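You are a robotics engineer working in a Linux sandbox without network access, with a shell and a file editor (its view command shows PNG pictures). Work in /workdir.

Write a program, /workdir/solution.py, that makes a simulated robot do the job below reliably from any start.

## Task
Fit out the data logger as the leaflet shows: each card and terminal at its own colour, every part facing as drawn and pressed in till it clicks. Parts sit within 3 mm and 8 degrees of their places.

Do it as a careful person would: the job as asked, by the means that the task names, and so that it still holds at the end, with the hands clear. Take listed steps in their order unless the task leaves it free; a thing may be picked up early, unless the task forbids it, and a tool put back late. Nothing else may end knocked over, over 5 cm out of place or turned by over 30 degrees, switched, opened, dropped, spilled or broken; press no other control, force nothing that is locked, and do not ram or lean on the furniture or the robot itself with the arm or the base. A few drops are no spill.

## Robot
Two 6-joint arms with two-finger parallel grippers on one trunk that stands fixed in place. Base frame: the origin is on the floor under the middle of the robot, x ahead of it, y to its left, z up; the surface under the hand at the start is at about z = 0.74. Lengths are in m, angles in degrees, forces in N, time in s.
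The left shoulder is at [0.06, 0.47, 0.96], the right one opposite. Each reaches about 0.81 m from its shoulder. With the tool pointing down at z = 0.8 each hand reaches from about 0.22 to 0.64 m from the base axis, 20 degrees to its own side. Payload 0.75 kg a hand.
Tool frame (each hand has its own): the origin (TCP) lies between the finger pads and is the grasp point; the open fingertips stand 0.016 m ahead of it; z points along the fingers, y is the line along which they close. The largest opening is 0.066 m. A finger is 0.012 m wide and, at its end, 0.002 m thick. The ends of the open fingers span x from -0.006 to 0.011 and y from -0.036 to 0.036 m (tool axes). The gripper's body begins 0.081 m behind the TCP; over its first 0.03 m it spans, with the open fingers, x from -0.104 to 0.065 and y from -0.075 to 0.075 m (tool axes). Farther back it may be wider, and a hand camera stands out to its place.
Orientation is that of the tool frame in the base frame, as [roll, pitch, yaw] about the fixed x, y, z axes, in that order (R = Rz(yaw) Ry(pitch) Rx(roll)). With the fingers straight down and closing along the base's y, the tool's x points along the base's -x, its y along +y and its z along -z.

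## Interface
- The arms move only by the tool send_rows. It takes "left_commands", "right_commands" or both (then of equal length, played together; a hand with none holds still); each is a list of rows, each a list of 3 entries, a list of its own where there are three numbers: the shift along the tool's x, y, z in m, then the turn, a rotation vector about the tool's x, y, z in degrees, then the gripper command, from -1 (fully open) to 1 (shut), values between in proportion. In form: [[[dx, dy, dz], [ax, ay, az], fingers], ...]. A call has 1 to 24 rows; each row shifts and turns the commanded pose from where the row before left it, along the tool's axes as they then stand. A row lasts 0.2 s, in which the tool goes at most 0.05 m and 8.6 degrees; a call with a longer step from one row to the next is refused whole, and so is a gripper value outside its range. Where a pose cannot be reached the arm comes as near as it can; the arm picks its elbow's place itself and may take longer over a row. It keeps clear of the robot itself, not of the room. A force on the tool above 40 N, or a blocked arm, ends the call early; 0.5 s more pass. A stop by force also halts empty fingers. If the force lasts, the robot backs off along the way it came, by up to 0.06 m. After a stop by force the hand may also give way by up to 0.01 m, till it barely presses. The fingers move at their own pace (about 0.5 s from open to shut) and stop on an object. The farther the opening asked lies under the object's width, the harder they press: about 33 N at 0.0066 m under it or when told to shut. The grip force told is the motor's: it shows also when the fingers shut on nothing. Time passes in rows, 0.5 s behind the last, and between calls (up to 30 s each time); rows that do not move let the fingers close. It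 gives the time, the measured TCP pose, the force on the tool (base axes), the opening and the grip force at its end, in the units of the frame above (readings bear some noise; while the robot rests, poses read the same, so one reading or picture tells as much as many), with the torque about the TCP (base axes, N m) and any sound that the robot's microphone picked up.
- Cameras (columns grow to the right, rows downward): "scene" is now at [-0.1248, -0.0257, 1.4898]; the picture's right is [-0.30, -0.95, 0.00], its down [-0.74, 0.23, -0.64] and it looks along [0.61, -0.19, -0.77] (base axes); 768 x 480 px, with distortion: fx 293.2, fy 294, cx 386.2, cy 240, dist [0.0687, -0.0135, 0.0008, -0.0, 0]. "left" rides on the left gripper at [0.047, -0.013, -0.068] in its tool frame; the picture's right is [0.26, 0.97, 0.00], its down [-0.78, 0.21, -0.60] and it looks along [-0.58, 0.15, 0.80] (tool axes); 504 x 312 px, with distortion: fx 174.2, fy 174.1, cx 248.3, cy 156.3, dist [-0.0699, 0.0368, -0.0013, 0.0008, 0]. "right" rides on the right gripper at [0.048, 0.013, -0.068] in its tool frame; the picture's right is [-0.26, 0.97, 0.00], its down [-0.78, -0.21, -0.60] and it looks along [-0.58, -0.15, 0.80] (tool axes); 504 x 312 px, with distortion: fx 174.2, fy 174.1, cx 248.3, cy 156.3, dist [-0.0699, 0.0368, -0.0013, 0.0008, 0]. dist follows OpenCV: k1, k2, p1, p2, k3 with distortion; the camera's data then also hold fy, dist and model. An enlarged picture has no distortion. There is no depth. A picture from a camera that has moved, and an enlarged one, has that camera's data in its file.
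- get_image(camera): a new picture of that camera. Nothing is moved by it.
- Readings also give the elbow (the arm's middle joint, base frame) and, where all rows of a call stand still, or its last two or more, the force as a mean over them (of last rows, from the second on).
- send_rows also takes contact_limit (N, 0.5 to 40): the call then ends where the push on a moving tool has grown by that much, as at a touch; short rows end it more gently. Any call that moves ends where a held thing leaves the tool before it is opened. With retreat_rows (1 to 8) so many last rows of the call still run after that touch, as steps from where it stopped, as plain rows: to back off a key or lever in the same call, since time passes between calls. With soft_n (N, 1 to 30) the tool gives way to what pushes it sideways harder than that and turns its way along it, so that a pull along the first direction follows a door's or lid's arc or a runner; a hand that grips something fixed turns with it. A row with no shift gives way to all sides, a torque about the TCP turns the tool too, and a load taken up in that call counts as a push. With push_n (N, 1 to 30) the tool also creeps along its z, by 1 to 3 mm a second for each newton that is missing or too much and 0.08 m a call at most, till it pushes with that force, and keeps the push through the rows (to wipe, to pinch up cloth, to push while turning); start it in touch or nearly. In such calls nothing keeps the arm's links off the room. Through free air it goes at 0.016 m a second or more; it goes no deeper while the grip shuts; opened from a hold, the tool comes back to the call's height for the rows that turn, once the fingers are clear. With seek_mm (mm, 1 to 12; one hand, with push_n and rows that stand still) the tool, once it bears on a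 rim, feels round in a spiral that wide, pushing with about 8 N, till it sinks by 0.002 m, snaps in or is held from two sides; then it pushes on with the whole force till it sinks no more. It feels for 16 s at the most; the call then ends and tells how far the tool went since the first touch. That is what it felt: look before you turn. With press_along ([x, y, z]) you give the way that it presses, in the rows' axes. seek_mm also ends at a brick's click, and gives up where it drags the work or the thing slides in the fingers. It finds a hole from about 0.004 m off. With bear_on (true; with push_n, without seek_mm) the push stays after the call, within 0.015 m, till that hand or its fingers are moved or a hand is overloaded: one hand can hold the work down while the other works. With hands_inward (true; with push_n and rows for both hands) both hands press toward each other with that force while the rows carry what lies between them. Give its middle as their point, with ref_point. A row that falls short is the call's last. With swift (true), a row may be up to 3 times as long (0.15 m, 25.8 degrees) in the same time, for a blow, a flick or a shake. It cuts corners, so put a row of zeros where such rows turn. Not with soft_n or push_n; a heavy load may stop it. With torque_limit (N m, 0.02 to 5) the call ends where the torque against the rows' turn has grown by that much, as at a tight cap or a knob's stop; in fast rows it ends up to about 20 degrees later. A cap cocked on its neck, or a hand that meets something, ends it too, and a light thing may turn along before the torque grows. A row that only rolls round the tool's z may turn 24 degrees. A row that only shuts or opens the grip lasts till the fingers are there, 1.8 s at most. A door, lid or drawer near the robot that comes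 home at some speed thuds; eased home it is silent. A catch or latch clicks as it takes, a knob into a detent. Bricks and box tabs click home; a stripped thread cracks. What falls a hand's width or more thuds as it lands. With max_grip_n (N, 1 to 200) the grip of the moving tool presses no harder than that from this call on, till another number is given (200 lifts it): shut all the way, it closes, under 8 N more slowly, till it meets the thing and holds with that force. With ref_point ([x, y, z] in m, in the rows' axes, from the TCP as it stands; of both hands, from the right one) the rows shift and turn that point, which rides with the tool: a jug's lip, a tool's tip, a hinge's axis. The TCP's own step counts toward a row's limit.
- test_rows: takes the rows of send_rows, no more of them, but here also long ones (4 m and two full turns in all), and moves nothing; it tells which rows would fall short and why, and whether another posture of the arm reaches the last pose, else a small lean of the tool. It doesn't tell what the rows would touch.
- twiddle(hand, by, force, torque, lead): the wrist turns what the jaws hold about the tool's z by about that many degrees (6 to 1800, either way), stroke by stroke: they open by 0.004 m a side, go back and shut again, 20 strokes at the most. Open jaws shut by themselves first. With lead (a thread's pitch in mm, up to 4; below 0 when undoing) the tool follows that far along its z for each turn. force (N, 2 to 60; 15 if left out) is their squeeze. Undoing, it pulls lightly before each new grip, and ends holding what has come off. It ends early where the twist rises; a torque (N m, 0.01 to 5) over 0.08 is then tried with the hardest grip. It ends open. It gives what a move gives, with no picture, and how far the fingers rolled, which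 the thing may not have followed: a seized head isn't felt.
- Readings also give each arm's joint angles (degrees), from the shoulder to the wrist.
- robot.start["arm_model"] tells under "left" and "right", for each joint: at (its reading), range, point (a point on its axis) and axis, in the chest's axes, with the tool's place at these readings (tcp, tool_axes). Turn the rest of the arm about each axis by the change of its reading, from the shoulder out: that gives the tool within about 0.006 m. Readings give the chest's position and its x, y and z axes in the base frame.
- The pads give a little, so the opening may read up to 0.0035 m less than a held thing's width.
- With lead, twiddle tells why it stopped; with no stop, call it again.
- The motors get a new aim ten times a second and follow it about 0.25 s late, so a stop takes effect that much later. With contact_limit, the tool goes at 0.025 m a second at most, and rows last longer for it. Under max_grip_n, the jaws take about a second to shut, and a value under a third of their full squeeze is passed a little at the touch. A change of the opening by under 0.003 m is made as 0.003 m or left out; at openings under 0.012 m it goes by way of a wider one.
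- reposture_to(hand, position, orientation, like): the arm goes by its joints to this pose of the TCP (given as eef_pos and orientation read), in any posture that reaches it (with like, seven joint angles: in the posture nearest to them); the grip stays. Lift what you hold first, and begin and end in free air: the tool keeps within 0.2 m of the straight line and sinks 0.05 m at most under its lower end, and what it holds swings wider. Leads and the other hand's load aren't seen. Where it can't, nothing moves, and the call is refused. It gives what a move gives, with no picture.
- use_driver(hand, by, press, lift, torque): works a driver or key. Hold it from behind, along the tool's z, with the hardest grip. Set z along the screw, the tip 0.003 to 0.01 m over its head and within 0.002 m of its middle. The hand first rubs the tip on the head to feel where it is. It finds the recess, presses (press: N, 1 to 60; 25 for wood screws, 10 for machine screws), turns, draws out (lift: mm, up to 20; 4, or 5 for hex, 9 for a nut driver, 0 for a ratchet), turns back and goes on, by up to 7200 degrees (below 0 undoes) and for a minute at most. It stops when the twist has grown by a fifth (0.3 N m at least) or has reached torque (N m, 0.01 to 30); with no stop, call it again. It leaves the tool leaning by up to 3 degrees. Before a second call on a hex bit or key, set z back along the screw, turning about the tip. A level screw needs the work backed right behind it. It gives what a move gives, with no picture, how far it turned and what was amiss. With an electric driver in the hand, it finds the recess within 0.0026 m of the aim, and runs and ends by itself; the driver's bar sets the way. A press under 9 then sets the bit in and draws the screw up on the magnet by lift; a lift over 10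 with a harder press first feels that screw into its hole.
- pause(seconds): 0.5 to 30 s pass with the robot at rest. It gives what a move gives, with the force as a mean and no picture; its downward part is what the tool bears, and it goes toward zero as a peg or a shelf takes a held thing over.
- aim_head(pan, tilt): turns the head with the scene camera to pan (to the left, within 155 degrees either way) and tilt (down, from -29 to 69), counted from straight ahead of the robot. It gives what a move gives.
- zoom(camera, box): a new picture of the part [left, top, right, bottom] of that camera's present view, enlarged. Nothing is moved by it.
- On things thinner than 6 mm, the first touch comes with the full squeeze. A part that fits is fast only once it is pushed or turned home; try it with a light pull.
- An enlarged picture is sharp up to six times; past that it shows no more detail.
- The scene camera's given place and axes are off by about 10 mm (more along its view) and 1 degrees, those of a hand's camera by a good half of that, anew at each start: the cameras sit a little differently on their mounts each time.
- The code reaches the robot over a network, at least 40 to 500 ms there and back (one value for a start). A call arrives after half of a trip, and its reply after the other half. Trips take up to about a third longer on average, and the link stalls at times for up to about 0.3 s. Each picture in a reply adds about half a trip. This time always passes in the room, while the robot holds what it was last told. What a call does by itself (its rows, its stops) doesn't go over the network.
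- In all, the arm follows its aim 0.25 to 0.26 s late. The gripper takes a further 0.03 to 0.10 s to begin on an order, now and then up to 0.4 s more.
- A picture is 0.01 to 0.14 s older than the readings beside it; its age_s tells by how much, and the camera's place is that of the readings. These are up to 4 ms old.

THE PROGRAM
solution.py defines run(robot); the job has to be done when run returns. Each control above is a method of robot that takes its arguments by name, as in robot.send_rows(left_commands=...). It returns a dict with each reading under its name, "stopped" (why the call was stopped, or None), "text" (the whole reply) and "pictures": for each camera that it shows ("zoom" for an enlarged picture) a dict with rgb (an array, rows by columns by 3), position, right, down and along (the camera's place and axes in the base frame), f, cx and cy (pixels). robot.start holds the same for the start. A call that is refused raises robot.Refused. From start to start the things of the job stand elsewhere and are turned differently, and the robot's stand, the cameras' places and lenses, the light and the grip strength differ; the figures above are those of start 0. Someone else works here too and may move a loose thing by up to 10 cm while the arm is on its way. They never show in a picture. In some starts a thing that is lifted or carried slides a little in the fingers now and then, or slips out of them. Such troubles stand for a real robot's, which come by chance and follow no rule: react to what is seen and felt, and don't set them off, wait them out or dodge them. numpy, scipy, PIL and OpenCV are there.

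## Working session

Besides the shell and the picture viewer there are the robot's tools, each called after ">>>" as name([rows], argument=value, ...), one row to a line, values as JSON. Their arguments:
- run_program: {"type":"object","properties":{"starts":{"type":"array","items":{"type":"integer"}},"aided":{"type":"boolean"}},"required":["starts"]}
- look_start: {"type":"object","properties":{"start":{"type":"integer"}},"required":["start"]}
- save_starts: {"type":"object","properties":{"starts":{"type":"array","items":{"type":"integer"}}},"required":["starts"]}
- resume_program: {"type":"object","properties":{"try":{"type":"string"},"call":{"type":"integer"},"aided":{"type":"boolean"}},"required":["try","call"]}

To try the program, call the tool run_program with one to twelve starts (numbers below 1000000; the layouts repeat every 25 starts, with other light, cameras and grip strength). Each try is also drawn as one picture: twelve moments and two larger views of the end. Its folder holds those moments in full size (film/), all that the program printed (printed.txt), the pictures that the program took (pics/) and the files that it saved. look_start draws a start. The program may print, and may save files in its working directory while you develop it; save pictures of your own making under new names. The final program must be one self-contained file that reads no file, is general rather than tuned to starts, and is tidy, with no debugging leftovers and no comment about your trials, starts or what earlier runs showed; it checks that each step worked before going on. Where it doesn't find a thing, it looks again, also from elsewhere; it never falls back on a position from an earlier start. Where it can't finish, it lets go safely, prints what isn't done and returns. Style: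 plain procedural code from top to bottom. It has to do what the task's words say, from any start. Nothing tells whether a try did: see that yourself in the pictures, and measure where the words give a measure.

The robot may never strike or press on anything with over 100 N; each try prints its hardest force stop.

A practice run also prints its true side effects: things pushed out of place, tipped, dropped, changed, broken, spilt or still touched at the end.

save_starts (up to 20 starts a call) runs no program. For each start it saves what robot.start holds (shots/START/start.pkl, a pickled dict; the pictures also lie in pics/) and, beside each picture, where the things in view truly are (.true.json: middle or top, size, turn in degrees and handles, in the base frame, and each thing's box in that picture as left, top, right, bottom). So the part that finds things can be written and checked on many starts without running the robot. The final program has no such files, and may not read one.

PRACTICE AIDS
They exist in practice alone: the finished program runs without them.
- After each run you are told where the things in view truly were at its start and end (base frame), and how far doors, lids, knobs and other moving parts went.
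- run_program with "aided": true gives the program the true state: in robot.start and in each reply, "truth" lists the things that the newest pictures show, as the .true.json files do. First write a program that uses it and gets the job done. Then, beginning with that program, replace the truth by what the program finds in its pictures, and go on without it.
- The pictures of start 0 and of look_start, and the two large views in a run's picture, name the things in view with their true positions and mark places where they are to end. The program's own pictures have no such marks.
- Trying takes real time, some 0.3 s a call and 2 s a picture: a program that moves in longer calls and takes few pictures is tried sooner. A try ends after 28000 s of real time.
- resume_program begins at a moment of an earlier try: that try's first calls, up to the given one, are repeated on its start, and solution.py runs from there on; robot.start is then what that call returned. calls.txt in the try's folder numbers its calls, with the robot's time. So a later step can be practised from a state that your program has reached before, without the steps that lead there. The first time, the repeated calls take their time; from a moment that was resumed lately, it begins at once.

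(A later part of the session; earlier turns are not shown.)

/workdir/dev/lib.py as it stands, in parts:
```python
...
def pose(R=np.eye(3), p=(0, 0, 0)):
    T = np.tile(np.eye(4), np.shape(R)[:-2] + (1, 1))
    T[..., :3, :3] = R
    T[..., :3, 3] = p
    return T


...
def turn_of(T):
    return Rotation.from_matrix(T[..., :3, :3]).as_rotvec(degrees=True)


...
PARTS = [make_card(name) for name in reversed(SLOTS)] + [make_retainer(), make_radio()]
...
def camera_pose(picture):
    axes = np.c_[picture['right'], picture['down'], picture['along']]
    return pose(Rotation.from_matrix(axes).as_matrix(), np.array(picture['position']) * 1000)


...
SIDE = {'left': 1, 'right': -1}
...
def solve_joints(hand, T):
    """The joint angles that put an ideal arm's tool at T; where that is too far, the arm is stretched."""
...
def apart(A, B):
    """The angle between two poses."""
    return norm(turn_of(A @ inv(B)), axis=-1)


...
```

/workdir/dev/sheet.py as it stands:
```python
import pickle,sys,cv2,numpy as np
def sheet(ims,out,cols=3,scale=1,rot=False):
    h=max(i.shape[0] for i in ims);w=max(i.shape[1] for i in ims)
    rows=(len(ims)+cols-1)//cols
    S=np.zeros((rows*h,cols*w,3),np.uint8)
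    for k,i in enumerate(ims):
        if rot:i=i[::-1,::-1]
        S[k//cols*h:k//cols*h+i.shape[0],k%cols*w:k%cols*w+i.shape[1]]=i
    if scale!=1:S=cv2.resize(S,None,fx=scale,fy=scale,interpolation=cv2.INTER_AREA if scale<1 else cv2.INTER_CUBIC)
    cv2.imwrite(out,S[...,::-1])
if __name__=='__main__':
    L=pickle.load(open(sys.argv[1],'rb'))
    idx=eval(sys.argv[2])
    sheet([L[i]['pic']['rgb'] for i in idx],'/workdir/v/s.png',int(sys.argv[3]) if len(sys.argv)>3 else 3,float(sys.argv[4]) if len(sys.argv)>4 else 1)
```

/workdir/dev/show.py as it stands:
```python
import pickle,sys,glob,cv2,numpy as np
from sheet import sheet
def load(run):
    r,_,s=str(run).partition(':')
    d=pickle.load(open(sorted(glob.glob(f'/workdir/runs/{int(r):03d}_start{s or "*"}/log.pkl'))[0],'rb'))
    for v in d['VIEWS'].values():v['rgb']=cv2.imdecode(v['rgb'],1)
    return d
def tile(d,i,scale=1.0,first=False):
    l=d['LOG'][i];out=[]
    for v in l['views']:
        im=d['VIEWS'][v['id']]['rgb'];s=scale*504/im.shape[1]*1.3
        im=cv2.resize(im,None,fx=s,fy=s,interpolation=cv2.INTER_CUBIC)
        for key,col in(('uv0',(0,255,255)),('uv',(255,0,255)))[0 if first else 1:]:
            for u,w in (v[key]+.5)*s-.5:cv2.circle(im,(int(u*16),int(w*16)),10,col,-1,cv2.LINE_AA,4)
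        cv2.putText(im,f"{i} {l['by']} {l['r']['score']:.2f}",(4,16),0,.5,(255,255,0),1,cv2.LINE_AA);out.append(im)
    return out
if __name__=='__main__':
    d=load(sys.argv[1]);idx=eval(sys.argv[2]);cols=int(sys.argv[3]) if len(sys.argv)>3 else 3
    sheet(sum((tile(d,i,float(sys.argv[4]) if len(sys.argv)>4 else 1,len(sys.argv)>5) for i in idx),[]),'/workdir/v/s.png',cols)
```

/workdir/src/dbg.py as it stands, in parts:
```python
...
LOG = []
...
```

View /workdir/v/s.png

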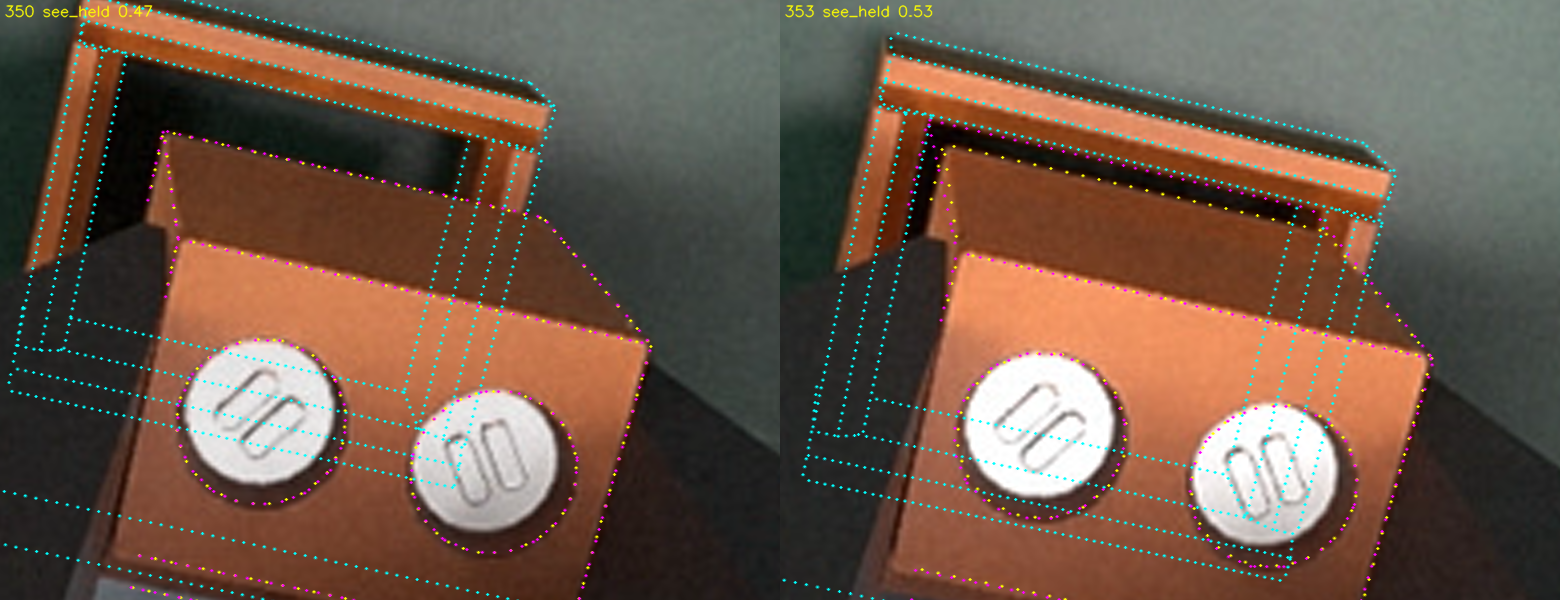

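```bash
cd /workdir/dev; cat > hp.py <<'E'
# hp.py RUN:START from to : pose of the held part against its home before/after each see_held
from show import *
from lib import *
np.set_printoptions(precision=1,suppress=True,linewidth=200)
d=load(sys.argv[1])
for i in range(int(sys.argv[2]),int(sys.argv[3])):
    l=d['LOG'][i]
    if l['by']=='take_bearings': C=l['T'];print(i,'bearings',l['r']['x'],round(l['r']['score'],2))
    if l['by']=='see_held':
        p=[p for p in PARTS if p['name']==l['part']][0]
        H=min((C@h for h in p['homes']),key=lambda H:apart(H,l['T']))
        f=lambda T:np.r_[T[:3,3]-H[:3,3],turn_of(T@inv(H))]
        print(i,'  held',f(l['T']),'->',f(l['r']['T']),round(l['r']['score'],2))
E
python3 hp.py 26:1 346 400
```

```text
346 bearings [-0.2  3.8 -4.1  0.3 -0.  -0.1] 0.49
347   held [-1.6 -4.2 38.9 -0.3  0.   0.4] -> [-0.9 -4.2 38.5 -1.1 -0.7  1.1] 0.47
348   held [-1.6 -4.2 38.9 -0.3  0.   0.4] -> [-0.9 -4.3 38.2 -0.9 -0.7  1.1] 0.49
349 bearings [-0.1  0.8 -0.7 -0.6 -0.1  0.1] 0.49
350   held [-0.8 -1.3 17.2  0.3  0.3  0.1] -> [-0.7 -1.2 17.2  0.4  0.2  0.2] 0.47
351   held [-0.8 -1.3 17.2  0.3  0.3  0.1] -> [-0.8 -1.2 17.   0.5  0.2  0.2] 0.48
352 bearings [ 0.3  0.1 -0.3 -0.2 -0.1  0.2] 0.49
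353   held [-0.4 -0.2  7.3  0.1 -0.1  0.1] -> [ 0.5  0.7  8.3  1.9 -1.8 -0.4] 0.53
354   held [ 0.5  0.7  8.3  1.9 -1.8 -0.4] -> [ 0.5  0.7  8.3  1.9 -1.8 -0.4] 0.53
355   held [-0.4 -0.2  7.3  0.1 -0.1  0.1] -> [ 0.5  0.7  8.3  1.8 -1.8 -0.4] 0.53
356   held [ 0.5  0.7  8.3  1.8 -1.8 -0.4] -> [ 0.5  0.7  8.3  1.9 -1.8 -0.4] 0.53
357 bearings [-0.5 -0.2  0.1 -0.   0.1  0.1] 0.49
358   held [ 3.5 -3.8 29.7  0.7 -2.9 -1. ] -> [ 2.7 -4.6 29.8 -1.4 -0.8 -0.9] 0.5
359   held [ 2.7 -4.6 29.8 -1.4 -0.8 -0.9] -> [ 2.7 -4.6 29.9 -1.6 -0.8 -0.8] 0.52
360   held [ 3.5 -3.8 29.7  0.7 -2.9 -1. ] -> [ 2.8 -4.  30.3  0.1 -0.8 -1. ] 0.51
361   held [ 2.8 -4.  30.3  0.1 -0.8 -1. ] -> [ 2.8 -4.  30.3 -0.1 -0.8 -0.9] 0.52
362 bearings [-0.1  0.1  0.1  0.1 -0.   0.1] 0.5
363   held [-1.4 -0.5 16.2  0.3  0.2 -0. ] -> [-1.4 -0.6 15.2  0.6 -0.1 -0. ] 0.49
364   held [-1.4 -0.5 16.2  0.3  0.2 -0. ] -> [ 1.9  0.8 19.5  1.6 -6.2 -0.2] 0.55
365   held [ 1.9  0.8 19.5  1.6 -6.2 -0.2] -> [ 1.9  0.8 19.5  1.6 -6.2 -0.2] 0.57
366 bearings [-0.2 -0.3  0.8  0.   0.2 -0. ] 0.49
367   held [-1.2 -0.8 13.3  0.2  0.2  0.2] -> [-1.9 -0.8 12.4  0.7  0.9 -0.1] 0.44
368   held [-1.2 -0.8 13.3  0.2  0.2  0.2] -> [-5.2 -2.4  8.6 -0.6  6.2  0.5] 0.47
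369   held [-5.2 -2.4  8.6 -0.6  6.2  0.5] -> [-5.3 -2.4  8.5 -0.7  6.2  0.5] 0.49
370 bearings [-0.  -0.3  0.2  0.1  0.3  0.1] 0.5
371   held [-3.2 -0.9 19.3 -0.8  6.2  1.2] -> [-3.2 -0.9 19.3 -0.9  6.3  1.3] 0.47
372   held [-3.2 -0.9 19.3 -0.8  6.2  1.2] -> [-3.2 -0.9 19.1 -0.8  6.3  1.4] 0.49
373 bearings [ 0.3  0.5 -0.1  0.1 -0.1  0.3] 0.49
374   held [-1.5 -1.   7.3  0.   0.3 -0.1] -> [-1.3 -1.   8.  -0.2  0.1 -0.2] 0.5
375   held [-1.5 -1.   7.3  0.   0.3 -0.1] -> [-6.5 -0.5  9.3  0.7 13.2 -0.5] 0.68
376   held [-6.5 -0.5  9.3  0.7 13.2 -0.5] -> [-6.5 -0.5  9.2  0.7 13.3 -0.5] 0.65
377 bearings [-0.2 -0.3 -0.1  0.  -0.   0.1] 0.51
378   held [-4.8  2.  23.   1.6 12.5 -0.6] -> [-3.5  2.3 22.7  2.3  9.  -0.7] 0.58
379   held [-3.5  2.3 22.7  2.3  9.  -0.7] -> [-2.9  2.4 22.6  2.4  7.5 -0.8] 0.6
380   held [-2.9  2.4 22.6  2.4  7.5 -0.8] -> [-2.4  2.5 22.7  2.5  6.3 -0.8] 0.59
381   held [-4.8  2.  23.   1.6 12.5 -0.6] -> [-2.7  2.6 22.7  2.8  7.  -0.8] 0.54
382   held [-2.7  2.6 22.7  2.8  7.  -0.8] -> [-2.3  2.6 22.8  2.9  6.1 -0.9] 0.6
383 bearings [ 0.6 -0.1  0.   0.2 -0.2  0.3] 0.49
384   held [-3.2 -1.5 14.8  0.8  1.1  0.1] -> [-3.3 -1.1 14.8  1.9  1.3 -0.1] 0.61
385 bearings [ 0.4  0.3  0.1  0.1 -0.1  0.2] 0.49
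386   held [-0.8 -1.   9.3 -0.1  0.  -0.1] -> [-1.4 -0.7  9.6  0.5  1.4 -0.2] 0.62
387   held [-1.4 -0.7  9.6  0.5  1.4 -0.2] -> [-1.5 -0.7  9.6  0.6  1.6 -0.2] 0.61
388 bearings [-0.5 -0.1 -0.2  0.   0.   0.1] 0.49
389   held [ 1.8  1.  22.4  0.7  0.6 -0.1] -> [ 2.   1.1 22.4  0.9  0.1  0.1] 0.63
390 bearings [ 0.1 -0.2  0.2 -0.  -0.   0.1] 0.49
391   held [-1.6 -1.5 15.6  1.   0.9  0.2] -> [-3.1 -1.5 15.7  1.2  4.6 -0. ] 0.59
392   held [-3.1 -1.5 15.7  1.2  4.6 -0. ] -> [-3.4 -1.5 15.7  1.2  5.4 -0. ] 0.6
393 bearings [ 0.7  0.3 -0.   0.1  0.1  0.3] 0.49
394   held [-1.5 -1.   9.5 -0.1  0.1 -0.4] -> [-0.  -1.   9.4 -0.2 -3.6 -0.3] 0.59
395   held [-0.  -1.   9.4 -0.2 -3.6 -0.3] -> [ 2.2 -1.1  9.6 -0.4 -9.2 -0.2] 0.53
396   held [-1.5 -1.   9.5 -0.1  0.1 -0.4] -> [  3.3  -0.5  10.7   0.4 -11.9   0. ] 0.61
397   held [  3.3  -0.5  10.7   0.4 -11.9   0. ] -> [  3.3  -0.5  10.8   0.4 -11.9   0. ] 0.61
398 bearings [-0.3  0.   0.4  0.1  0.1 -0. ] 0.49
399   held [-0.6 -3.5 24.  -0.8 -4.  -0.1] -> [-0.2 -3.5 24.1 -0.7 -4.9  0. ] 0.6
```

```bash
cd /workdir/dev; python3 - <<'E'
import pickle,glob,json
from lib import *
np.set_printoptions(precision=2,suppress=True,linewidth=200)
for s in range(12):
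    st=pickle.load(open(f'/workdir/shots/{s}/start.pkl','rb'))
    out=[]
    for hand in SIDE:
        turn = Rotation.from_euler('xyz', st[hand + '_orientation'], degrees=True).as_matrix()
        T=pose(turn, np.array(st[hand + '_eef_pos']) * 1000)
        told=inv(T)@camera_pose(st['pictures'][hand])
        out.append(np.r_[told[:3,3],turn_of(told)])
    print(s,*out)
print({k:v for k,v in st['pictures']['left'].items() if k!='rgb'}); print(st['left_eef_pos'],st['left_orientation'])
E
ls /workdir/runs/026_start1/pics | head -8; cat /workdir/runs/026_start1/pics/$(ls /workdir/runs/026_start1/pics | grep json | sed -n 30p)
```

```text
0 [ 47.89 -13.06 -67.57 -31.15 -23.95  72.46] [ 46.4   11.89 -67.54 -25.68 -33.32 100.88]
1 [ 48.07 -12.94 -67.67 -31.06 -24.04  72.35] [ 46.66  11.66 -67.34 -25.7  -33.42 100.74]
2 [ 47.97 -13.6  -67.3  -31.13 -23.97  72.4 ] [ 46.56  13.35 -67.56 -25.72 -33.34 100.8 ]
3 [ 46.84 -13.02 -67.68 -31.18 -23.89  72.33] [ 47.14  13.53 -67.74 -25.73 -33.36 100.71]
4 [ 46.92 -12.92 -67.76 -31.29 -23.99  72.44] [ 46.92  13.92 -67.58 -25.78 -33.31 100.83]
5 [ 47.02 -13.1  -67.78 -31.16 -23.91  72.35] [ 47.22  13.53 -67.32 -25.72 -33.37 100.77]
6 [ 46.46 -12.41 -67.8  -31.1  -23.89  72.43] [ 48.33  13.3  -67.66 -25.59 -33.25 100.77]
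7 [ 47.52 -11.88 -67.68 -31.18 -23.9   72.44] [ 48.63  12.06 -67.75 -25.61 -33.28 100.8 ]
8 [ 47.8  -11.94 -67.59 -31.12 -23.97  72.4 ] [ 48.56  12.46 -67.33 -25.61 -33.3  100.73]
9 [ 48.05 -11.82 -67.55 -31.17 -23.92  72.41] [ 48.23  11.46 -67.55 -25.68 -33.29 100.77]
10 [ 46.44 -12.84 -67.56 -31.06 -23.98  72.44] [ 47.68  14.03 -67.38 -25.53 -33.33 100.78]
11 [ 47.9  -13.36 -67.59 -31.18 -23.95  72.35] [ 46.06  12.03 -67.47 -25.67 -33.21 100.73]
{'position': array([0.28, 0.12, 1.11]), 'right': array([-0.26,  0.97,  0.01]), 'down': array([0.78, 0.2 , 0.59]), 'along': array([ 0.57,  0.16, -0.81]), 'f': 174.2, 'cx': 248.3, 'cy': 156.3, 'fy': 174.1, 'dist': array([-0.07,  0.04, -0.  ,  0.  ,  0.  ]), 'model': 'radial', 'age_s': 0.014}
[0.3251, 0.1372, 1.0465] [179.3, -0.7, 179.9]
000_left.json
000_left.png
000_right.json
000_right.png
000_scene.json
000_scene.png
002_zoom.json
002_zoom.png
{"position": [0.5122, -0.0089, 0.9506], "right": [0.101, -0.9823, 0.1579], "down": [-0.9499, -0.1424, -0.2782], "along": [0.2958, -0.1218, -0.9474], "f": 323.1, "cx": 246.2, "cy": 197.7, "age_s": 0.035}
```

```bash
cd /workdir; sed -n 1532,1545p runs/026_start2/calls.txt; sed -n 1585,1598p runs/026_start2/printed.txt | cut -c1-170; echo; grep -n -B12 -A9 "jump stop" runs/026_start3/printed.txt | cut -c1-170; grep -n "reposture" runs/026_start3/calls.txt | awk -F: '$1>700' | head -20; sed -n 852,870p runs/026_start3/calls.txt
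```

```text
1532 2032.9 s send_rows
1533 2034.1 s send_rows
1534 2035.3 s send_rows
1535 2036.4 s send_rows
1536 2037.8 s send_rows
1537 2039.0 s send_rows
1538 2040.2 s send_rows
1539 2041.5 s send_rows
1540 2043.0 s reposture_to
1541 2044.0 s reposture_to
1542 2045.4 s send_rows
1543 2046.6 s send_rows
1544 2047.8 s send_rows
1545 2048.9 s send_rows
    feel [2.1 8.5] [ 1.8 -0.8  8.8] [0.7 0.6 0.3] [ 1.4 -2.7  6.9] [ 0.1 -0.1 -0.4  0.3  0.6  0.1]
    feel [0.9 8.2] [ 0.6 -0.4  8.6] [0.9 0.8 0.3] [-4.   4.9  2.7] [ 0.1 -0.1 -0.3  0.4  0.6  0.1]
    feel [0.8 8. ] [ 0.3 -0.4  8.5] [1.  1.  0.4] [-5.2  5.6  4.6] [-0.  -0.3  0.5  0.4 -0.3  0.3]
    feel [0.8 7.9] [ 0.3 -0.4  8.4] [1.  1.  0.4] [-1.1  0.9  6.5] [-0.1 -0.2  0.5  0.4 -0.3  0.3]
    feel [0.8 7.9] [ 0.2 -0.4  8.4] [1.1 1.  0.4] [-1.2  1.5  6.7] [-0.1 -0.2  0.5  0.5 -0.4  0.3]
    feel [0.8 7.8] [ 0.2 -0.4  8.3] [1.1 1.  0.4] [-1.2  0.6  7.7] [-0.2 -0.1  0.4  0.6 -0.4  0.2]
    feel [1.7 7.3] [-0.1 -1.2  7.9] [0.8 1.1 0.6] [ 1.4 -3.4  8.8] [-0.3 -0.1  0.5  0.5 -0.2 -0. ]
    feel [1.8 6.9] [-0.5 -1.3  7.5] [0.9 1.1 0.5] [ 4.3 -5.8 10.6] [-0.2 -0.1  0.4  0.6  0.  -0.1]
    feel [1.9 7. ] [-0.4 -1.4  7.5] [0.8 1.1 0.5] [ 2.8 -3.5  9.5] [-0.2  0.1  0.3  0.5  0.  -0.1]
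    feel [1.9 7. ] [-0.4 -1.4  7.5] [0.8 1.1 0.5] [-5.5  4.4  8.8] [-0.3  0.1  0.3  0.4 -0.3 -0.1]
    feel [1.9 7. ] [-0.  -1.7  7.5] [0.9 1.1 0.1] [-9.   7.9 10. ] [-0.4  0.2  0.5  0.2 -0.4  0.1]
    feel [1.8 7. ] [ 0.  -1.8  7.5] [0.9 1.1 0. ] [-4.6  3.7  7.8] [-0.5  0.2  0.4  0.2  0.1  0.3]
  travel left [ 40.  30.  98. -55.  28.  80.] lift [-11.   0.   0.   0.] short 0
  jump stop left [ 46.  43.  45. -23.  62.  50.] [ 0.2 -8.5  0.5 -0.1 -0.4 -0. ] [ 2.  -0.8  0.9] t: 2043.0

861-    feel [1.9 2.8] [0.1 1.5 3.1] [-0.2  0.5  0.7] [-8.1 -2.1  5.5] [-0.5  0.  -0.4 -0.5  0.2 -0.1]
862-    feel [1.9 2.9] [-0.1  1.3  3.2] [-0.1  0.4  0.9] [9.6 4.9 8.6] [-0.6 -0.1 -0.1 -0.7  0.3  0.1]
863-    feel [1.4 2.3] [-0.2  0.7  2.8] [-0.3  0.6  0.8] [-4.4  1.5  6.7] [-0.7 -0.1  0.  -0.6  0.4 -0.2]
864-    feel [1.3 1.5] [-0.3  0.2  2.4] [-0.6  0.9  0.7] [-4. -1.  7.] [-0.9 -0.5  0.9 -0.2 -0.5 -0.9]
865-    feel [1.2 2.7] [-0.   0.3  2.9] [-0.1  0.7  0.8] [-3.2 -0.7 10.2] [-0.8 -0.   0.1 -0.6 -0.3 -0.4]
866-    feel [1.3 2.6] [-0.1  0.3  2.9] [-0.2  0.7  0.9] [-11.   -4.8   8.1] [-0.6 -0.1  0.4 -0.8 -0.7 -0.2]
867- [219]  bearings right [ 0.   0.  -0.6  0.1 -0.2  0.2] 0.55 prior [1.1 1.1 1.6 0.4 0.4 0.4]
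868- [220]  held [-0.2  0.  -0.  -0.2 -1.3 -0.1] 0.8
869-  misfit [2.9 6.8] [1.3 1.  1.1]
870-    slide 0.0 [-0.1  0.4  5. ] [ 0.2 -0.2  0.2] [-8.5 -3.  -0.1]
871-  slid 5.0 of 4.4 effort 0 [-8.5 -3.  -0.1] [-0.1  0.4]
872-  travel right [ 54.  46.  81. -15.  88. 151.] lift [-11.   0. -32.   0.] short 0
873:  jump stop right [ 23.  54.  28.  44.  76. -73.] [ 0.2 -5.2  0.4  0.3 -0.4 -0.2] [26.4 10.8 -8.2] t: 1007.4
874-left_eef_pos: [0.3069, 0.4795, 1.0334]
875-left_orientation: [176.6, -1.2, 178.6]
876-left_force: [-0.8, 0.4, 0.1]
877-left_torque: [-0.01, 0.01, -0.01]
878-left_gripper_width: 0.0228
879-left_grasp_force: 0.1
880-
881-    sink [  1.4 191.7] [ -1.3   0.5 191.7] [-0.1 -0.1  0.2] [-8.4 -4.8 -1.8] [-0.2 -0.8 -1.   0.2 -0.   0.2]
882-    sink [  0.7 185.5] [  0.6  -0.4 185.5] [-0.2  0.3 -0.1] [-12.1  -4.8  -2. ] [-0.2 -0.7 -0.6  0.3 -0.2 -0.1]
712:712 838.9 s reposture_to
713:713 840.5 s reposture_to
717:717 845.0 s reposture_to
718:718 846.8 s reposture_to
733:733 862.6 s reposture_to
734:734 865.1 s reposture_to
735:735 867.8 s reposture_to
736:736 869.2 s reposture_to
867:867 1007.4 s reposture_to
868:868 1008.3 s reposture_to
891:891 1034.3 s reposture_to
892:892 1035.7 s reposture_to
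893:893 1037.1 s reposture_to
906:906 1068.7 s reposture_to
907:907 1069.9 s reposture_to
918:918 1084.1 s reposture_to
919:919 1085.3 s reposture_to
931:931 1112.1 s reposture_to
932:932 1113.3 s reposture_to
942:942 1125.7 s reposture_to
852 992.6 s send_rows
853 993.6 s send_rows
854 994.5 s send_rows
855 995.5 s send_rows
856 996.5 s send_rows
857 997.5 s send_rows
858 998.5 s send_rows
859 999.5 s send_rows
860 1000.4 s send_rows
861 1000.5 s zoom
862 1001.0 s zoom
863 1002.6 s send_rows
864 1003.8 s send_rows
865 1004.7 s send_rows
866 1006.3 s send_rows
867 1007.4 s reposture_to
868 1008.3 s reposture_to
869 1009.3 s send_rows
870 1010.5 s send_rows
```

```bash
cd /workdir/dev; cat > qs.py <<'E'
# joints (by camera pose) at each hand view in a range of LOG entries
from show import *
from lib import *
np.set_printoptions(precision=1,suppress=True,linewidth=200)
d=load(sys.argv[1])
for i in range(int(sys.argv[2]),int(sys.argv[3])):
    l=d['LOG'][i];v=l['views'][0];V=d['VIEWS'][v['id']]
    if l['by']=='see_held':
        T=v['T']@inv(V['mount']);print(i,V['call'],T[:3,3],solve_joints(V['camera'],T))
E
python3 qs.py 26:3 186 220;python3 show.py 26:3 "[199,202,204,206,208,210]" 3 0.8
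```

```text
187 738 [590.6 -84.5 883.3] [ 23.9  57.7  42.8  49.3  65.2 -82.7]
188 738 [590.6 -84.5 883.3] [ 23.9  57.7  42.8  49.3  65.2 -82.7]
190 742 [590.3 -90.3 862.1] [ 23.4  59.9  42.3  49.2  65.9 -82.7]
192 760 [594.4 -90.5 853.8] [ 23.3  60.7  42.3  49.6  64.4 -84.1]
193 760 [594.4 -90.5 853.8] [ 23.3  60.7  42.3  49.6  64.4 -84.1]
195 768 [594.6 -92.7 864.3] [ 23.1  60.3  40.8  48.5  66.4 -81.8]
197 773 [593.9 -91.6 857.6] [ 23.6  61.4  39.   46.3  67.1 -80.5]
199 793 [590.6 -92.3 852.9] [ 23.9  59.9  42.7  46.2  64.8 -81.5]
200 793 [590.6 -92.3 852.9] [ 23.9  59.9  42.7  46.2  64.8 -81.5]
202 800 [584.  -89.1 857. ] [ 24.7  59.4  42.   44.   66.4 -79.2]
204 808 [578.5 -88.9 855.8] [ 25.2  59.4  41.4  41.9  67.9 -77.1]
206 816 [578.1 -91.  856.3] [ 25.6  60.   39.1  39.1  69.9 -73.6]
208 825 [577.7 -92.6 865.2] [ 25.9  60.   36.7  36.8  72.3 -70.6]
210 832 [574.7 -90.3 874. ] [ 26.5  60.3  33.8  35.   75.  -68.2]
212 834 [574.6 -90.2 874.4] [ 26.5  60.2  33.9  35.   74.9 -68.3]
214 837 [581.  -89.7 862.7] [ 26.   60.6  36.1  36.9  71.3 -72.4]
216 843 [582.2 -88.4 873.9] [ 26.   60.9  33.3  36.7  73.2 -70.4]
218 846 [586.1 -89.2 863.7] [ 25.7  62.3  32.7  37.3  72.4 -72. ]
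```

View /workdir/v/s.png

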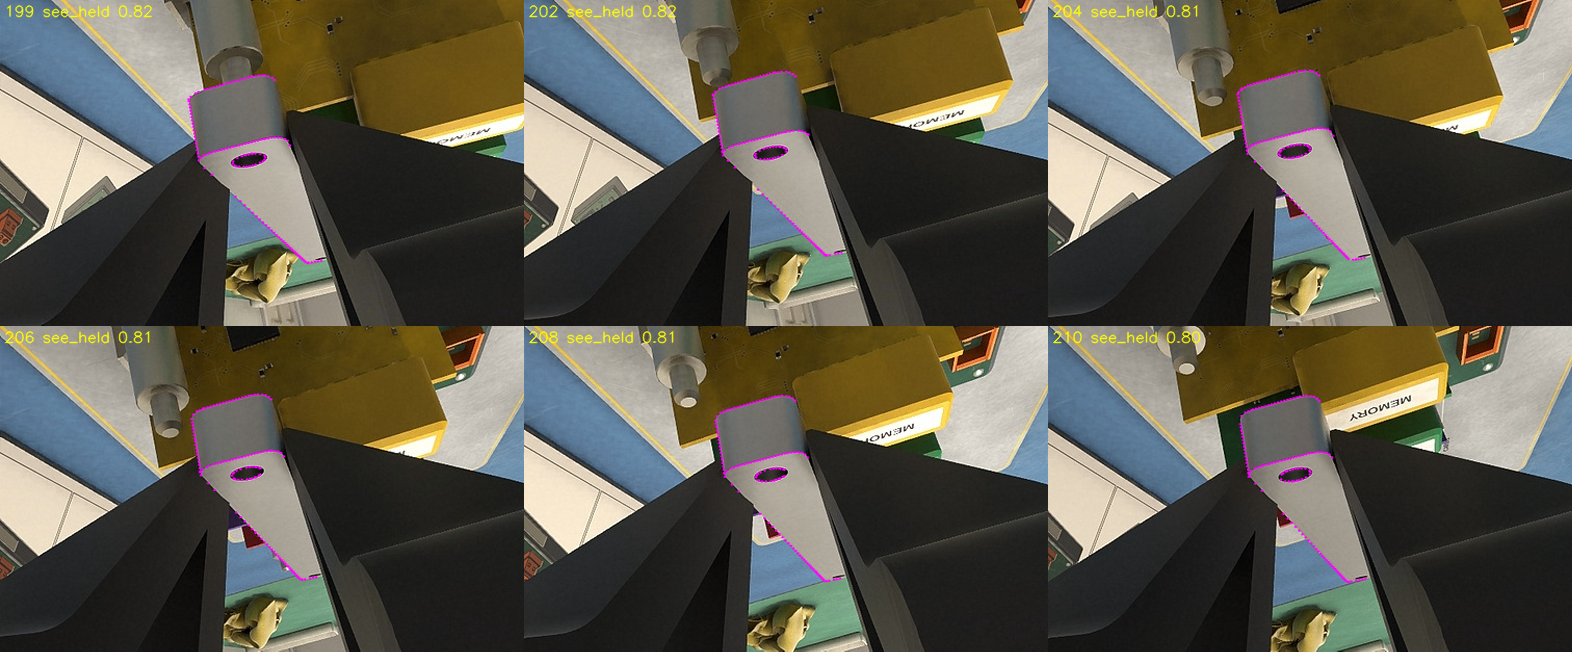

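```bash
cd /workdir/src; wc -l *.py; cat build.sh; cat a_shapes.py b_things.py
```

```text
  153 a_shapes.py
  134 b_things.py
  199 c_vision.py
  287 d_arms.py
   66 dbg.py
  173 e_see.py
  220 e_seek.py
  203 f_plan.py
  274 g_job.py
   18 t0.py
   59 t1.py
   55 t2.py
   40 t3.py
   51 t4.py
 1932 total
#!/bin/bash
# build.sh [job file]: dev build;  build.sh final: tidy build;  build.sh resume RUNDIR CALL
cd /workdir/src
cat [a-f]_*.py > ../dev/lib.py
if [ "$1" = final ]; then cat [a-g]_*.py | grep -v '#D$' > ../solution.py
elif [ "$1" = resume ]; then cat [a-g]_*.py dbg.py > ../solution.py
python3 -c "
import pickle,base64
print('RESUME =',repr(($3,base64.b64encode(pickle.load(open('/workdir/runs/$2/log.pkl','rb'))['MARKS'][$3]).decode())))" >> ../solution.py
else cat [a-f]_*.py ${1:-g_job.py} dbg.py > ../solution.py; fi
python3 -c "import ast;ast.parse(open('/workdir/solution.py').read())"
python3 ../dev/undef.py
"""Fits out the data logger: four cards, the retainer, the radio and three terminals.

Every thing is known by its shape and is found by laying that shape's edges on the cameras' pictures. A planner
chooses the hand and the grip, and sets a part down on the way where no single grip serves. Lengths are in mm,
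angles in degrees, poses are 4 x 4 matrices in the base frame.
"""
from itertools import product

import cv2
import numpy as np
from numpy.linalg import inv, norm
from scipy.spatial import cKDTree
from scipy.spatial.transform import Rotation

RANDOM = np.random.default_rng(0)


# ---------------------------------------------------------------- poses

def pose(R=np.eye(3), p=(0, 0, 0)):
    T = np.tile(np.eye(4), np.shape(R)[:-2] + (1, 1))
    T[..., :3, :3] = R
    T[..., :3, 3] = p
    return T


def shift(x=0.0, y=0.0, z=0.0):
    return pose(p=(x, y, z))


def spin(axis, angle):
    """A turn, or many, about one coordinate axis."""
    a = np.radians(angle)
    i, j = (axis + 1) % 3, (axis + 2) % 3
    T = np.tile(np.eye(4), np.shape(a) + (1, 1))
    T[..., i, i] = T[..., j, j] = np.cos(a)
    T[..., j, i], T[..., i, j] = np.sin(a), -np.sin(a)
    return T


def turn_of(T):
    return Rotation.from_matrix(T[..., :3, :3]).as_rotvec(degrees=True)


def nudged(T, x, pivot):
    """T shifted by x[:3] and turned by x[3:] about the pivot, for one x or many."""
    R = Rotation.from_rotvec(x[..., 3:], degrees=True).as_matrix()
    return pose(R, pivot + x[..., :3] - R @ pivot) @ T


def apply(T, P):
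    P = np.asarray(P, float)
    moved_points = P @ np.swapaxes(T[..., :3, :3], -1, -2)
    return moved_points + (T[..., None, :3, 3] if T.ndim > 2 and P.ndim > 1 else T[..., :3, 3])


def unit(v):
    return v / np.maximum(norm(v, axis=-1, keepdims=True), 1e-12)


def first_of(row):
    return row[0]


def doubt(sizes, axes=np.eye(4)):
    """The covariance of a shift and a turn that are uncertain by these sizes along the given axes."""
    R = np.kron(np.eye(2), axes[:3, :3])
    return R @ np.diag(np.square(sizes)) @ R.T


# ---------------------------------------------------------------- shapes

def ring(x0, x1, y0, y1, z, r=0.0):
    """A rectangle at height z, anticlockwise, with corners of radius r."""
    if r == 0:
        return np.array([[x1, y1, z], [x0, y1, z], [x0, y0, z], [x1, y0, z]], float)
    corners = [(x1 - r, y1 - r), (x0 + r, y1 - r), (x0 + r, y0 + r), (x1 - r, y0 + r)]
    return np.array([[x + r * np.cos(a), y + r * np.sin(a), z] for k, (x, y) in enumerate(corners)
                     for a in np.radians(90 * k + np.arange(0, 91, 30))])


def circle(x, y, z, r):
    a = np.radians(np.arange(0, 360, 22.5))
    return np.c_[x + r * np.cos(a), y + r * np.sin(a), np.full(len(a), z)]


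def loft(*rings):
    """A convex solid through rings of equally many corners, given from the bottom up."""
    V = np.array(rings, float)
    W = np.roll(V, -1, 1)
    side = unit(np.cross(W[1:] - V[:-1], V[1:] - W[:-1]))
    caps = unit(np.cross(V, W).sum(1)[[0, -1]]) * [[-1], [1]]
    n = V.shape[1]
    around = np.concatenate([np.tile(caps[0], (1, n, 1)), side, np.tile(caps[1], (1, n, 1))])
    edges = np.concatenate([np.stack([V, W, around[:-1], around[1:]], 2).reshape(-1, 4, 3),
                            np.stack([V[:-1], V[1:], np.roll(side, 1, 1), side], 2).reshape(-1, 4, 3)])
    normals = np.r_[side.reshape(-1, 3), caps]
    corners = V.reshape(-1, 3)
    return dict(edges=edges, sharp=(edges[:, 2] * edges[:, 3]).sum(1) < 0.8, corners=corners,
                planes=np.c_[normals, -(normals @ corners.T).max(1)])


def box(x0, x1, y0, y1, z0, z1, r=0.0):
    return loft(ring(x0, x1, y0, y1, z0, r), ring(x0, x1, y0, y1, z1, r))


def rod(x, y, r, z0, z1):
    return loft(circle(x, y, z0, r), circle(x, y, z1, r))


def pebble(x0, x1, y0, y1, z0, z1, r):
    """A box with all its edges rounded."""
    steps = [(r - r * np.sin(a), r - r * np.cos(a)) for a in np.radians([10, 37, 63, 90])]
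    levels = [(z0 + dz, e) for e, dz in steps] + [(z1 - dz, e) for e, dz in steps[::-1]]
    return loft(*[ring(x0 + e, x1 - e, y0 + e, y1 - e, z, r - e) for z, e in levels])


def line(points, normal=(0, 0, 1)):
    """A line through the points that is seen from the side of the normal and hides nothing."""
    V = np.array(points, float)
    n = np.tile(normal, (len(V) - 1, 1))
    return dict(edges=np.stack([V[:-1], V[1:], n, n], 1), sharp=np.ones(len(n), bool), corners=V, planes=None)


def mark(outline):
    """An outline drawn on a top face. Its short normal keeps it out of grazing views."""
    return line(np.r_[outline, outline[:1]], (0, 0, 0.1))


def moved(shapes, T):
    out = []
    for s in shapes:
        edges = s['edges'] @ T[:3, :3].T
        edges[:, :2] += T[:3, 3]
        planes = None if s['planes'] is None else s['planes'] @ inv(T)
        out.append(dict(s, edges=edges, corners=apply(T, s['corners']), planes=planes))
    return out


def wall(x0, x1, y0, y1, z0, z1, cut_x, cut_y):
    """A box whose top is bevelled at x1 and at y0."""
    return loft(ring(x0, x1, y0, y1, z0), ring(x0, x1, y0, y1, z1 - cut_x - cut_y),
                ring(x0, x1 - cut_x, y0 + cut_y, y1, z1))


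def pocket(x, y, hx, hy, thick, z0, z1, lead, cheek=None):
    """Walls with a lead-in round an opening of half sizes hx, hy; with cheek, the long sides are only stubs."""
    spans = [(-hx, hx)] if cheek is None else [(-hx, cheek - hx), (hx - cheek, hx)]
    walls = [wall(-hx - thick, -hx, -hy - thick, hy + thick, z0, z1, lead, 0)]
    walls += [wall(a, b, hy, hy + thick, z0, z1, 0, lead) for a, b in spans]
    return moved(walls + moved(walls, spin(2, 180)), shift(x, y))


# ---------------------------------------------------------------- the things of the job
# The chassis' frame has its origin on the jig under the middle of the chassis, x to the rear and y to the left.

TABLE = 740.0
JIG = 8.0
BOARD = 21.6
TIP = np.array([2.6, 0, 16])  # the middle of the fingertips in the tool's frame
PADS = np.array([2.6, 0, 9])  # where the fingers bear on what they hold
SLOTS = {'power card': 62, 'processor card': 34, 'input card': 6, 'memory card': -22}
RACK = (142, 182, 222, 262)
SOCKETS = {'two way terminal': (2, 62), 'three way terminal': (3, 18), 'four way terminal': (4, -34)}
# The logarithms of red and of blue against green, beside those of the grey jig.
TINTS = {'table': (-0.27, 0.23), 'power card': (0.95, 0), 'processor card': (0.23, 0.65), 'input card': (-0.68, -0.38),
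         'memory card': (0.2, -1.1), 'card retainer': (0.02, -0.04), 'radio module': (-0.52, 0.5),
         'two way terminal': (0.6, -0.75), 'three way terminal': (-0.57, -0.54), 'four way terminal': (0, -0.02)}


def fixture_shapes():
    """The jig with its rack, and the empty chassis on it."""
    shapes = [box(-128, 111.5, -300, 300, -JIG, 0, 10), box(-68, 68, -100, 100, 0, 20, 5),
              box(-65, 65, -96.5, 96.5, 20, BOARD, 4), box(-47, -37, -81, -71, BOARD, 23)]
    rim = [box(-72.5, -69.5, -104.4, 104.4, 0, 4.2), box(-69.5, 69.5, -104.4, -101.4, 0, 4.2)]
    shapes += rim + moved(rim, spin(2, 180))
    shapes += [mark(circle(x, y, BOARD, 2.4)) for x in (-59, 59) for y in (-91, 91)]
    for y in SLOTS.values():
        shapes += [box(-29, -21, y - 8, y + 8, BOARD, 22.6)] + pocket(30, y, 15.5, 1.3, 3, BOARD, 28.6, 1.2)
        shapes += pocket(20, y, 35.25, 1.3, 4, BOARD, 51.7, 2, 4.75)
    for y in RACK:
        shapes += pocket(0, y, 35.25, 1.3, 4, 0, 22, 2, 4.75)
    for y in (86, -46):
        shapes += [rod(44, y, 5, BOARD, 82.1), loft(circle(44, y, 82.1, 2.5), circle(44, y, 88.3, 2.5),
                                                    circle(44, y, 89.3, 1.5))]
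    for ways, y in SOCKETS.values():
        shapes += pocket(-50, y, 6.4, 3.75 * ways + 0.4, 2, BOARD, 29.3, 1)
    return shapes + pocket(28, -76, 15.4, 10.4, 2, BOARD, 26.8, 1)


def grips_across(axis, width, points, cost=0.0):
    """Tool poses in a part's frame that close along one of its axes with the fingertips at one of the points."""
    across = (spin(2, 90), np.eye(4), spin(0, 90))[axis]
    return [(shift(*p) @ across @ spin(1, angle) @ spin(2, flip) @ shift(*-TIP), width, cost)
            for p in points for angle in range(0, 360, 6) for flip in (0, 180)]


def resting(shapes, middle, up):
    """The pose in which a part lies on the plane z = 0 with that side up and its middle over the origin."""
    T = pose(Rotation.align_vectors([[0, 0, 1]], [unit(np.array(up, float))])[0].as_matrix()) @ shift(*-middle)
    return shift(z=-min(apply(T, s['corners'])[:, 2].min() for s in shapes)) @ T


def make_part(name, shapes, middle, homes, depth, grips, ups, presses, catch=(0, 0, -1000)):
    """The first of the shapes has the part's colour. homes: where it may end. depth: how far it goes in. ups: the
    sides that can lie up. presses: where a finger presses it home. catch: where a push must aim not to wedge it.
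    rough: the shapes by which it is looked for. twins: the turns that leave those the same, and that only its holes
    tell apart."""
    middle = np.array(middle, float)
    return dict(name=name, shapes=shapes, middle=middle, homes=homes, depth=depth, presses=presses, catch=catch,
                grips=np.array([g[0] for g in grips]), widths=np.array([g[1] for g in grips]),
                costs=np.array([g[2] for g in grips]), rests=[resting(shapes, middle, up) for up in ups],
                corners=np.concatenate([s['corners'] for s in shapes] + [[middle]]), rough=shapes, twins=[np.eye(4)],
                T=None, lodged=False, done=False, votes=[], margin=np.inf)


def make_card(name):
    shapes = [pebble(-28, 4, -7, 7, 56, 74, 2), box(-35, 35, -0.8, 0.8, 5.4, 60), box(-5, 25, -0.8, 0.8, 0, 5.4),
              mark(ring(-25.5, 1.5, -4, 4, 74.1))]
    grips = [grip for grip in grips_across(1, 14, [(-1, 0, 62)]) if grip[0][0, 2] > 0.1]
    grips += grips_across(1, 14, [(-8, 0, 62)], 0.4) + grips_across(1, 14, [(-18, 0, 62)], 1.5)
    grips += grips_across(0, 32, [(-12, 0, 66)], 3.0)
    return make_part(name, shapes, (-4, 0, 48), [shift(20, SLOTS[name], BOARD)], 24.7, grips,
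                     [(0, 1, 0.1), (0, -1, 0.1)], [(-3, 0, 74)], (10, 0, 5))


def make_retainer():
    holes = [mark(circle(0, y, 10, 2.7)) for y in (-66, 66)]
    shapes = [box(-7, 7, -73, 73, 0, 10, 3)] + holes + moved(holes, shift(z=10) @ spin(1, 180))
    turns = [np.eye(4)] + [shift(z=5) @ spin(axis, 180) @ shift(z=-5) for axis in range(3)]
    grips = sum((grips_across(0, 14, [(0, y, 5)], (y / 45) ** 2) for y in (-66, -54, -40, -20, 0, 20, 40, 54, 66)), [])
    return make_part('card retainer', shapes, (0, 0, 5), [shift(44, 20, 82.1) @ T for T in turns], 7.2, grips,
                     [(0, 0, 1), (1, 0, 0)], [(0, 0, 10), (0, -50, 10), (0, 50, 10)])


def make_radio():
    antenna = loft(circle(11, 0, 24.2, 2.9), circle(11, 0, 25.7, 3.9), circle(11, 0, 47, 3.9), circle(11, 0, 48.5, 2.9))
    shapes = [pebble(-18, 18, -12, 12, 7.3, 19.4, 2), box(-15, 15, -10, 10, 0, 7.3), box(-14, 4, -9, 9, 19.4, 20.4),
              rod(11, 0, 2.9, 19.4, 24.2), antenna]
    grips = grips_across(0, 36, [(0, 0, 12.5)]) + grips_across(1, 24, [(0, 0, 12.5)])
    grips += grips_across(2, 20.4, [(-6, 0, 10.2)], 1.0)
    grips += [(shift(11, 0, 36) @ spin(2, a) @ G, width, cost) for a in range(0, 180, 15)
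              for G, width, cost in grips_across(0, 8, [(0, 0, 0)], 5.0) if G[2, 2] < -0.3]
    return make_part('radio module', shapes, (0, 0, 12), [shift(28, -76, BOARD)], 5.2, grips,
                     [(0, 0, 1), (0, 1, 0), (0, -1, 0), (1, 0, 0), (-1, 0, 0)], [(-4, 0, 20.4)])


def make_terminal(name):
    ways, y = SOCKETS[name]
    w = 3.75 * ways
    shapes = [loft(ring(-5.3, 5.3, 0.7 - w, w - 0.7, 0), ring(-6, 6, -w, w, 0.7), ring(-6, 6, -w, w, 20)),
              box(-4, 6, -w, w, 20, 23)]
    for s in shapes:
        real = (s['edges'][:, :2, 2] != 20).any(1) | (s['edges'][:, :2, 0] < 0).all(1)
        s.update(edges=s['edges'][real], sharp=s['sharp'][real])
    holes = []
    for place in 7.5 * np.arange(ways) - w + 3.75:
        holes += [mark(circle(1, place, 23, 2.65))] + moved([mark(ring(10.8, 14.1, place - 1.5, place + 1.5, 6))], spin(1, -90))
    grips = grips_across(1, 2 * w, [(0, 0, 14)]) + grips_across(0, 12, [(0, 0, 14)], 0.5)
    grips += grips_across(2, 23, [(0.5, 0, 11.5)], 0.5)
    part = make_part(name, shapes + holes, (0, 0, 11.5), [shift(-50, y, BOARD)], 7.7, grips,
                     [(0, 0, 1), (1, 0, 0), (0, 1, 0)], [(1, 0, 23)])
    turns = [spin(0, a) @ spin(2, b) for a in range(0, 360, 90 if ways == 3 else 180) for b in (0, 180)]
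    return dict(part, rough=[box(-6, 6, -w, w, 0, 23)], holes=holes, twins=shift(z=11.5) @ turns @ shift(z=-11.5))


FIXTURE = fixture_shapes()
PARTS = [make_card(name) for name in reversed(SLOTS)] + [make_retainer(), make_radio()]
PARTS += [make_terminal(name) for name in SOCKETS]
CARD_PLACES = np.array([shift(y=y) for y in RACK] + [shift(20, y, BOARD + 6) for y in SLOTS.values()])  # unclicked
WORLD = {'chassis': None, 'scene': np.eye(4), 'clicks': 0}


def standing_shapes(but=None):
    """In the chassis' frame: the fixture and those parts that stand in it."""
    shapes = list(FIXTURE)
    for part in PARTS:
        if part is not but and part['lodged']:
            shapes += moved(part['shapes'], inv(WORLD['chassis']) @ part['T'])
    return shapes


def loose_shapes(but=None):
    return [s for part in PARTS if part is not but and part['T'] is not None and not part['lodged']
            for s in moved(part['shapes'], part['T'])]
```

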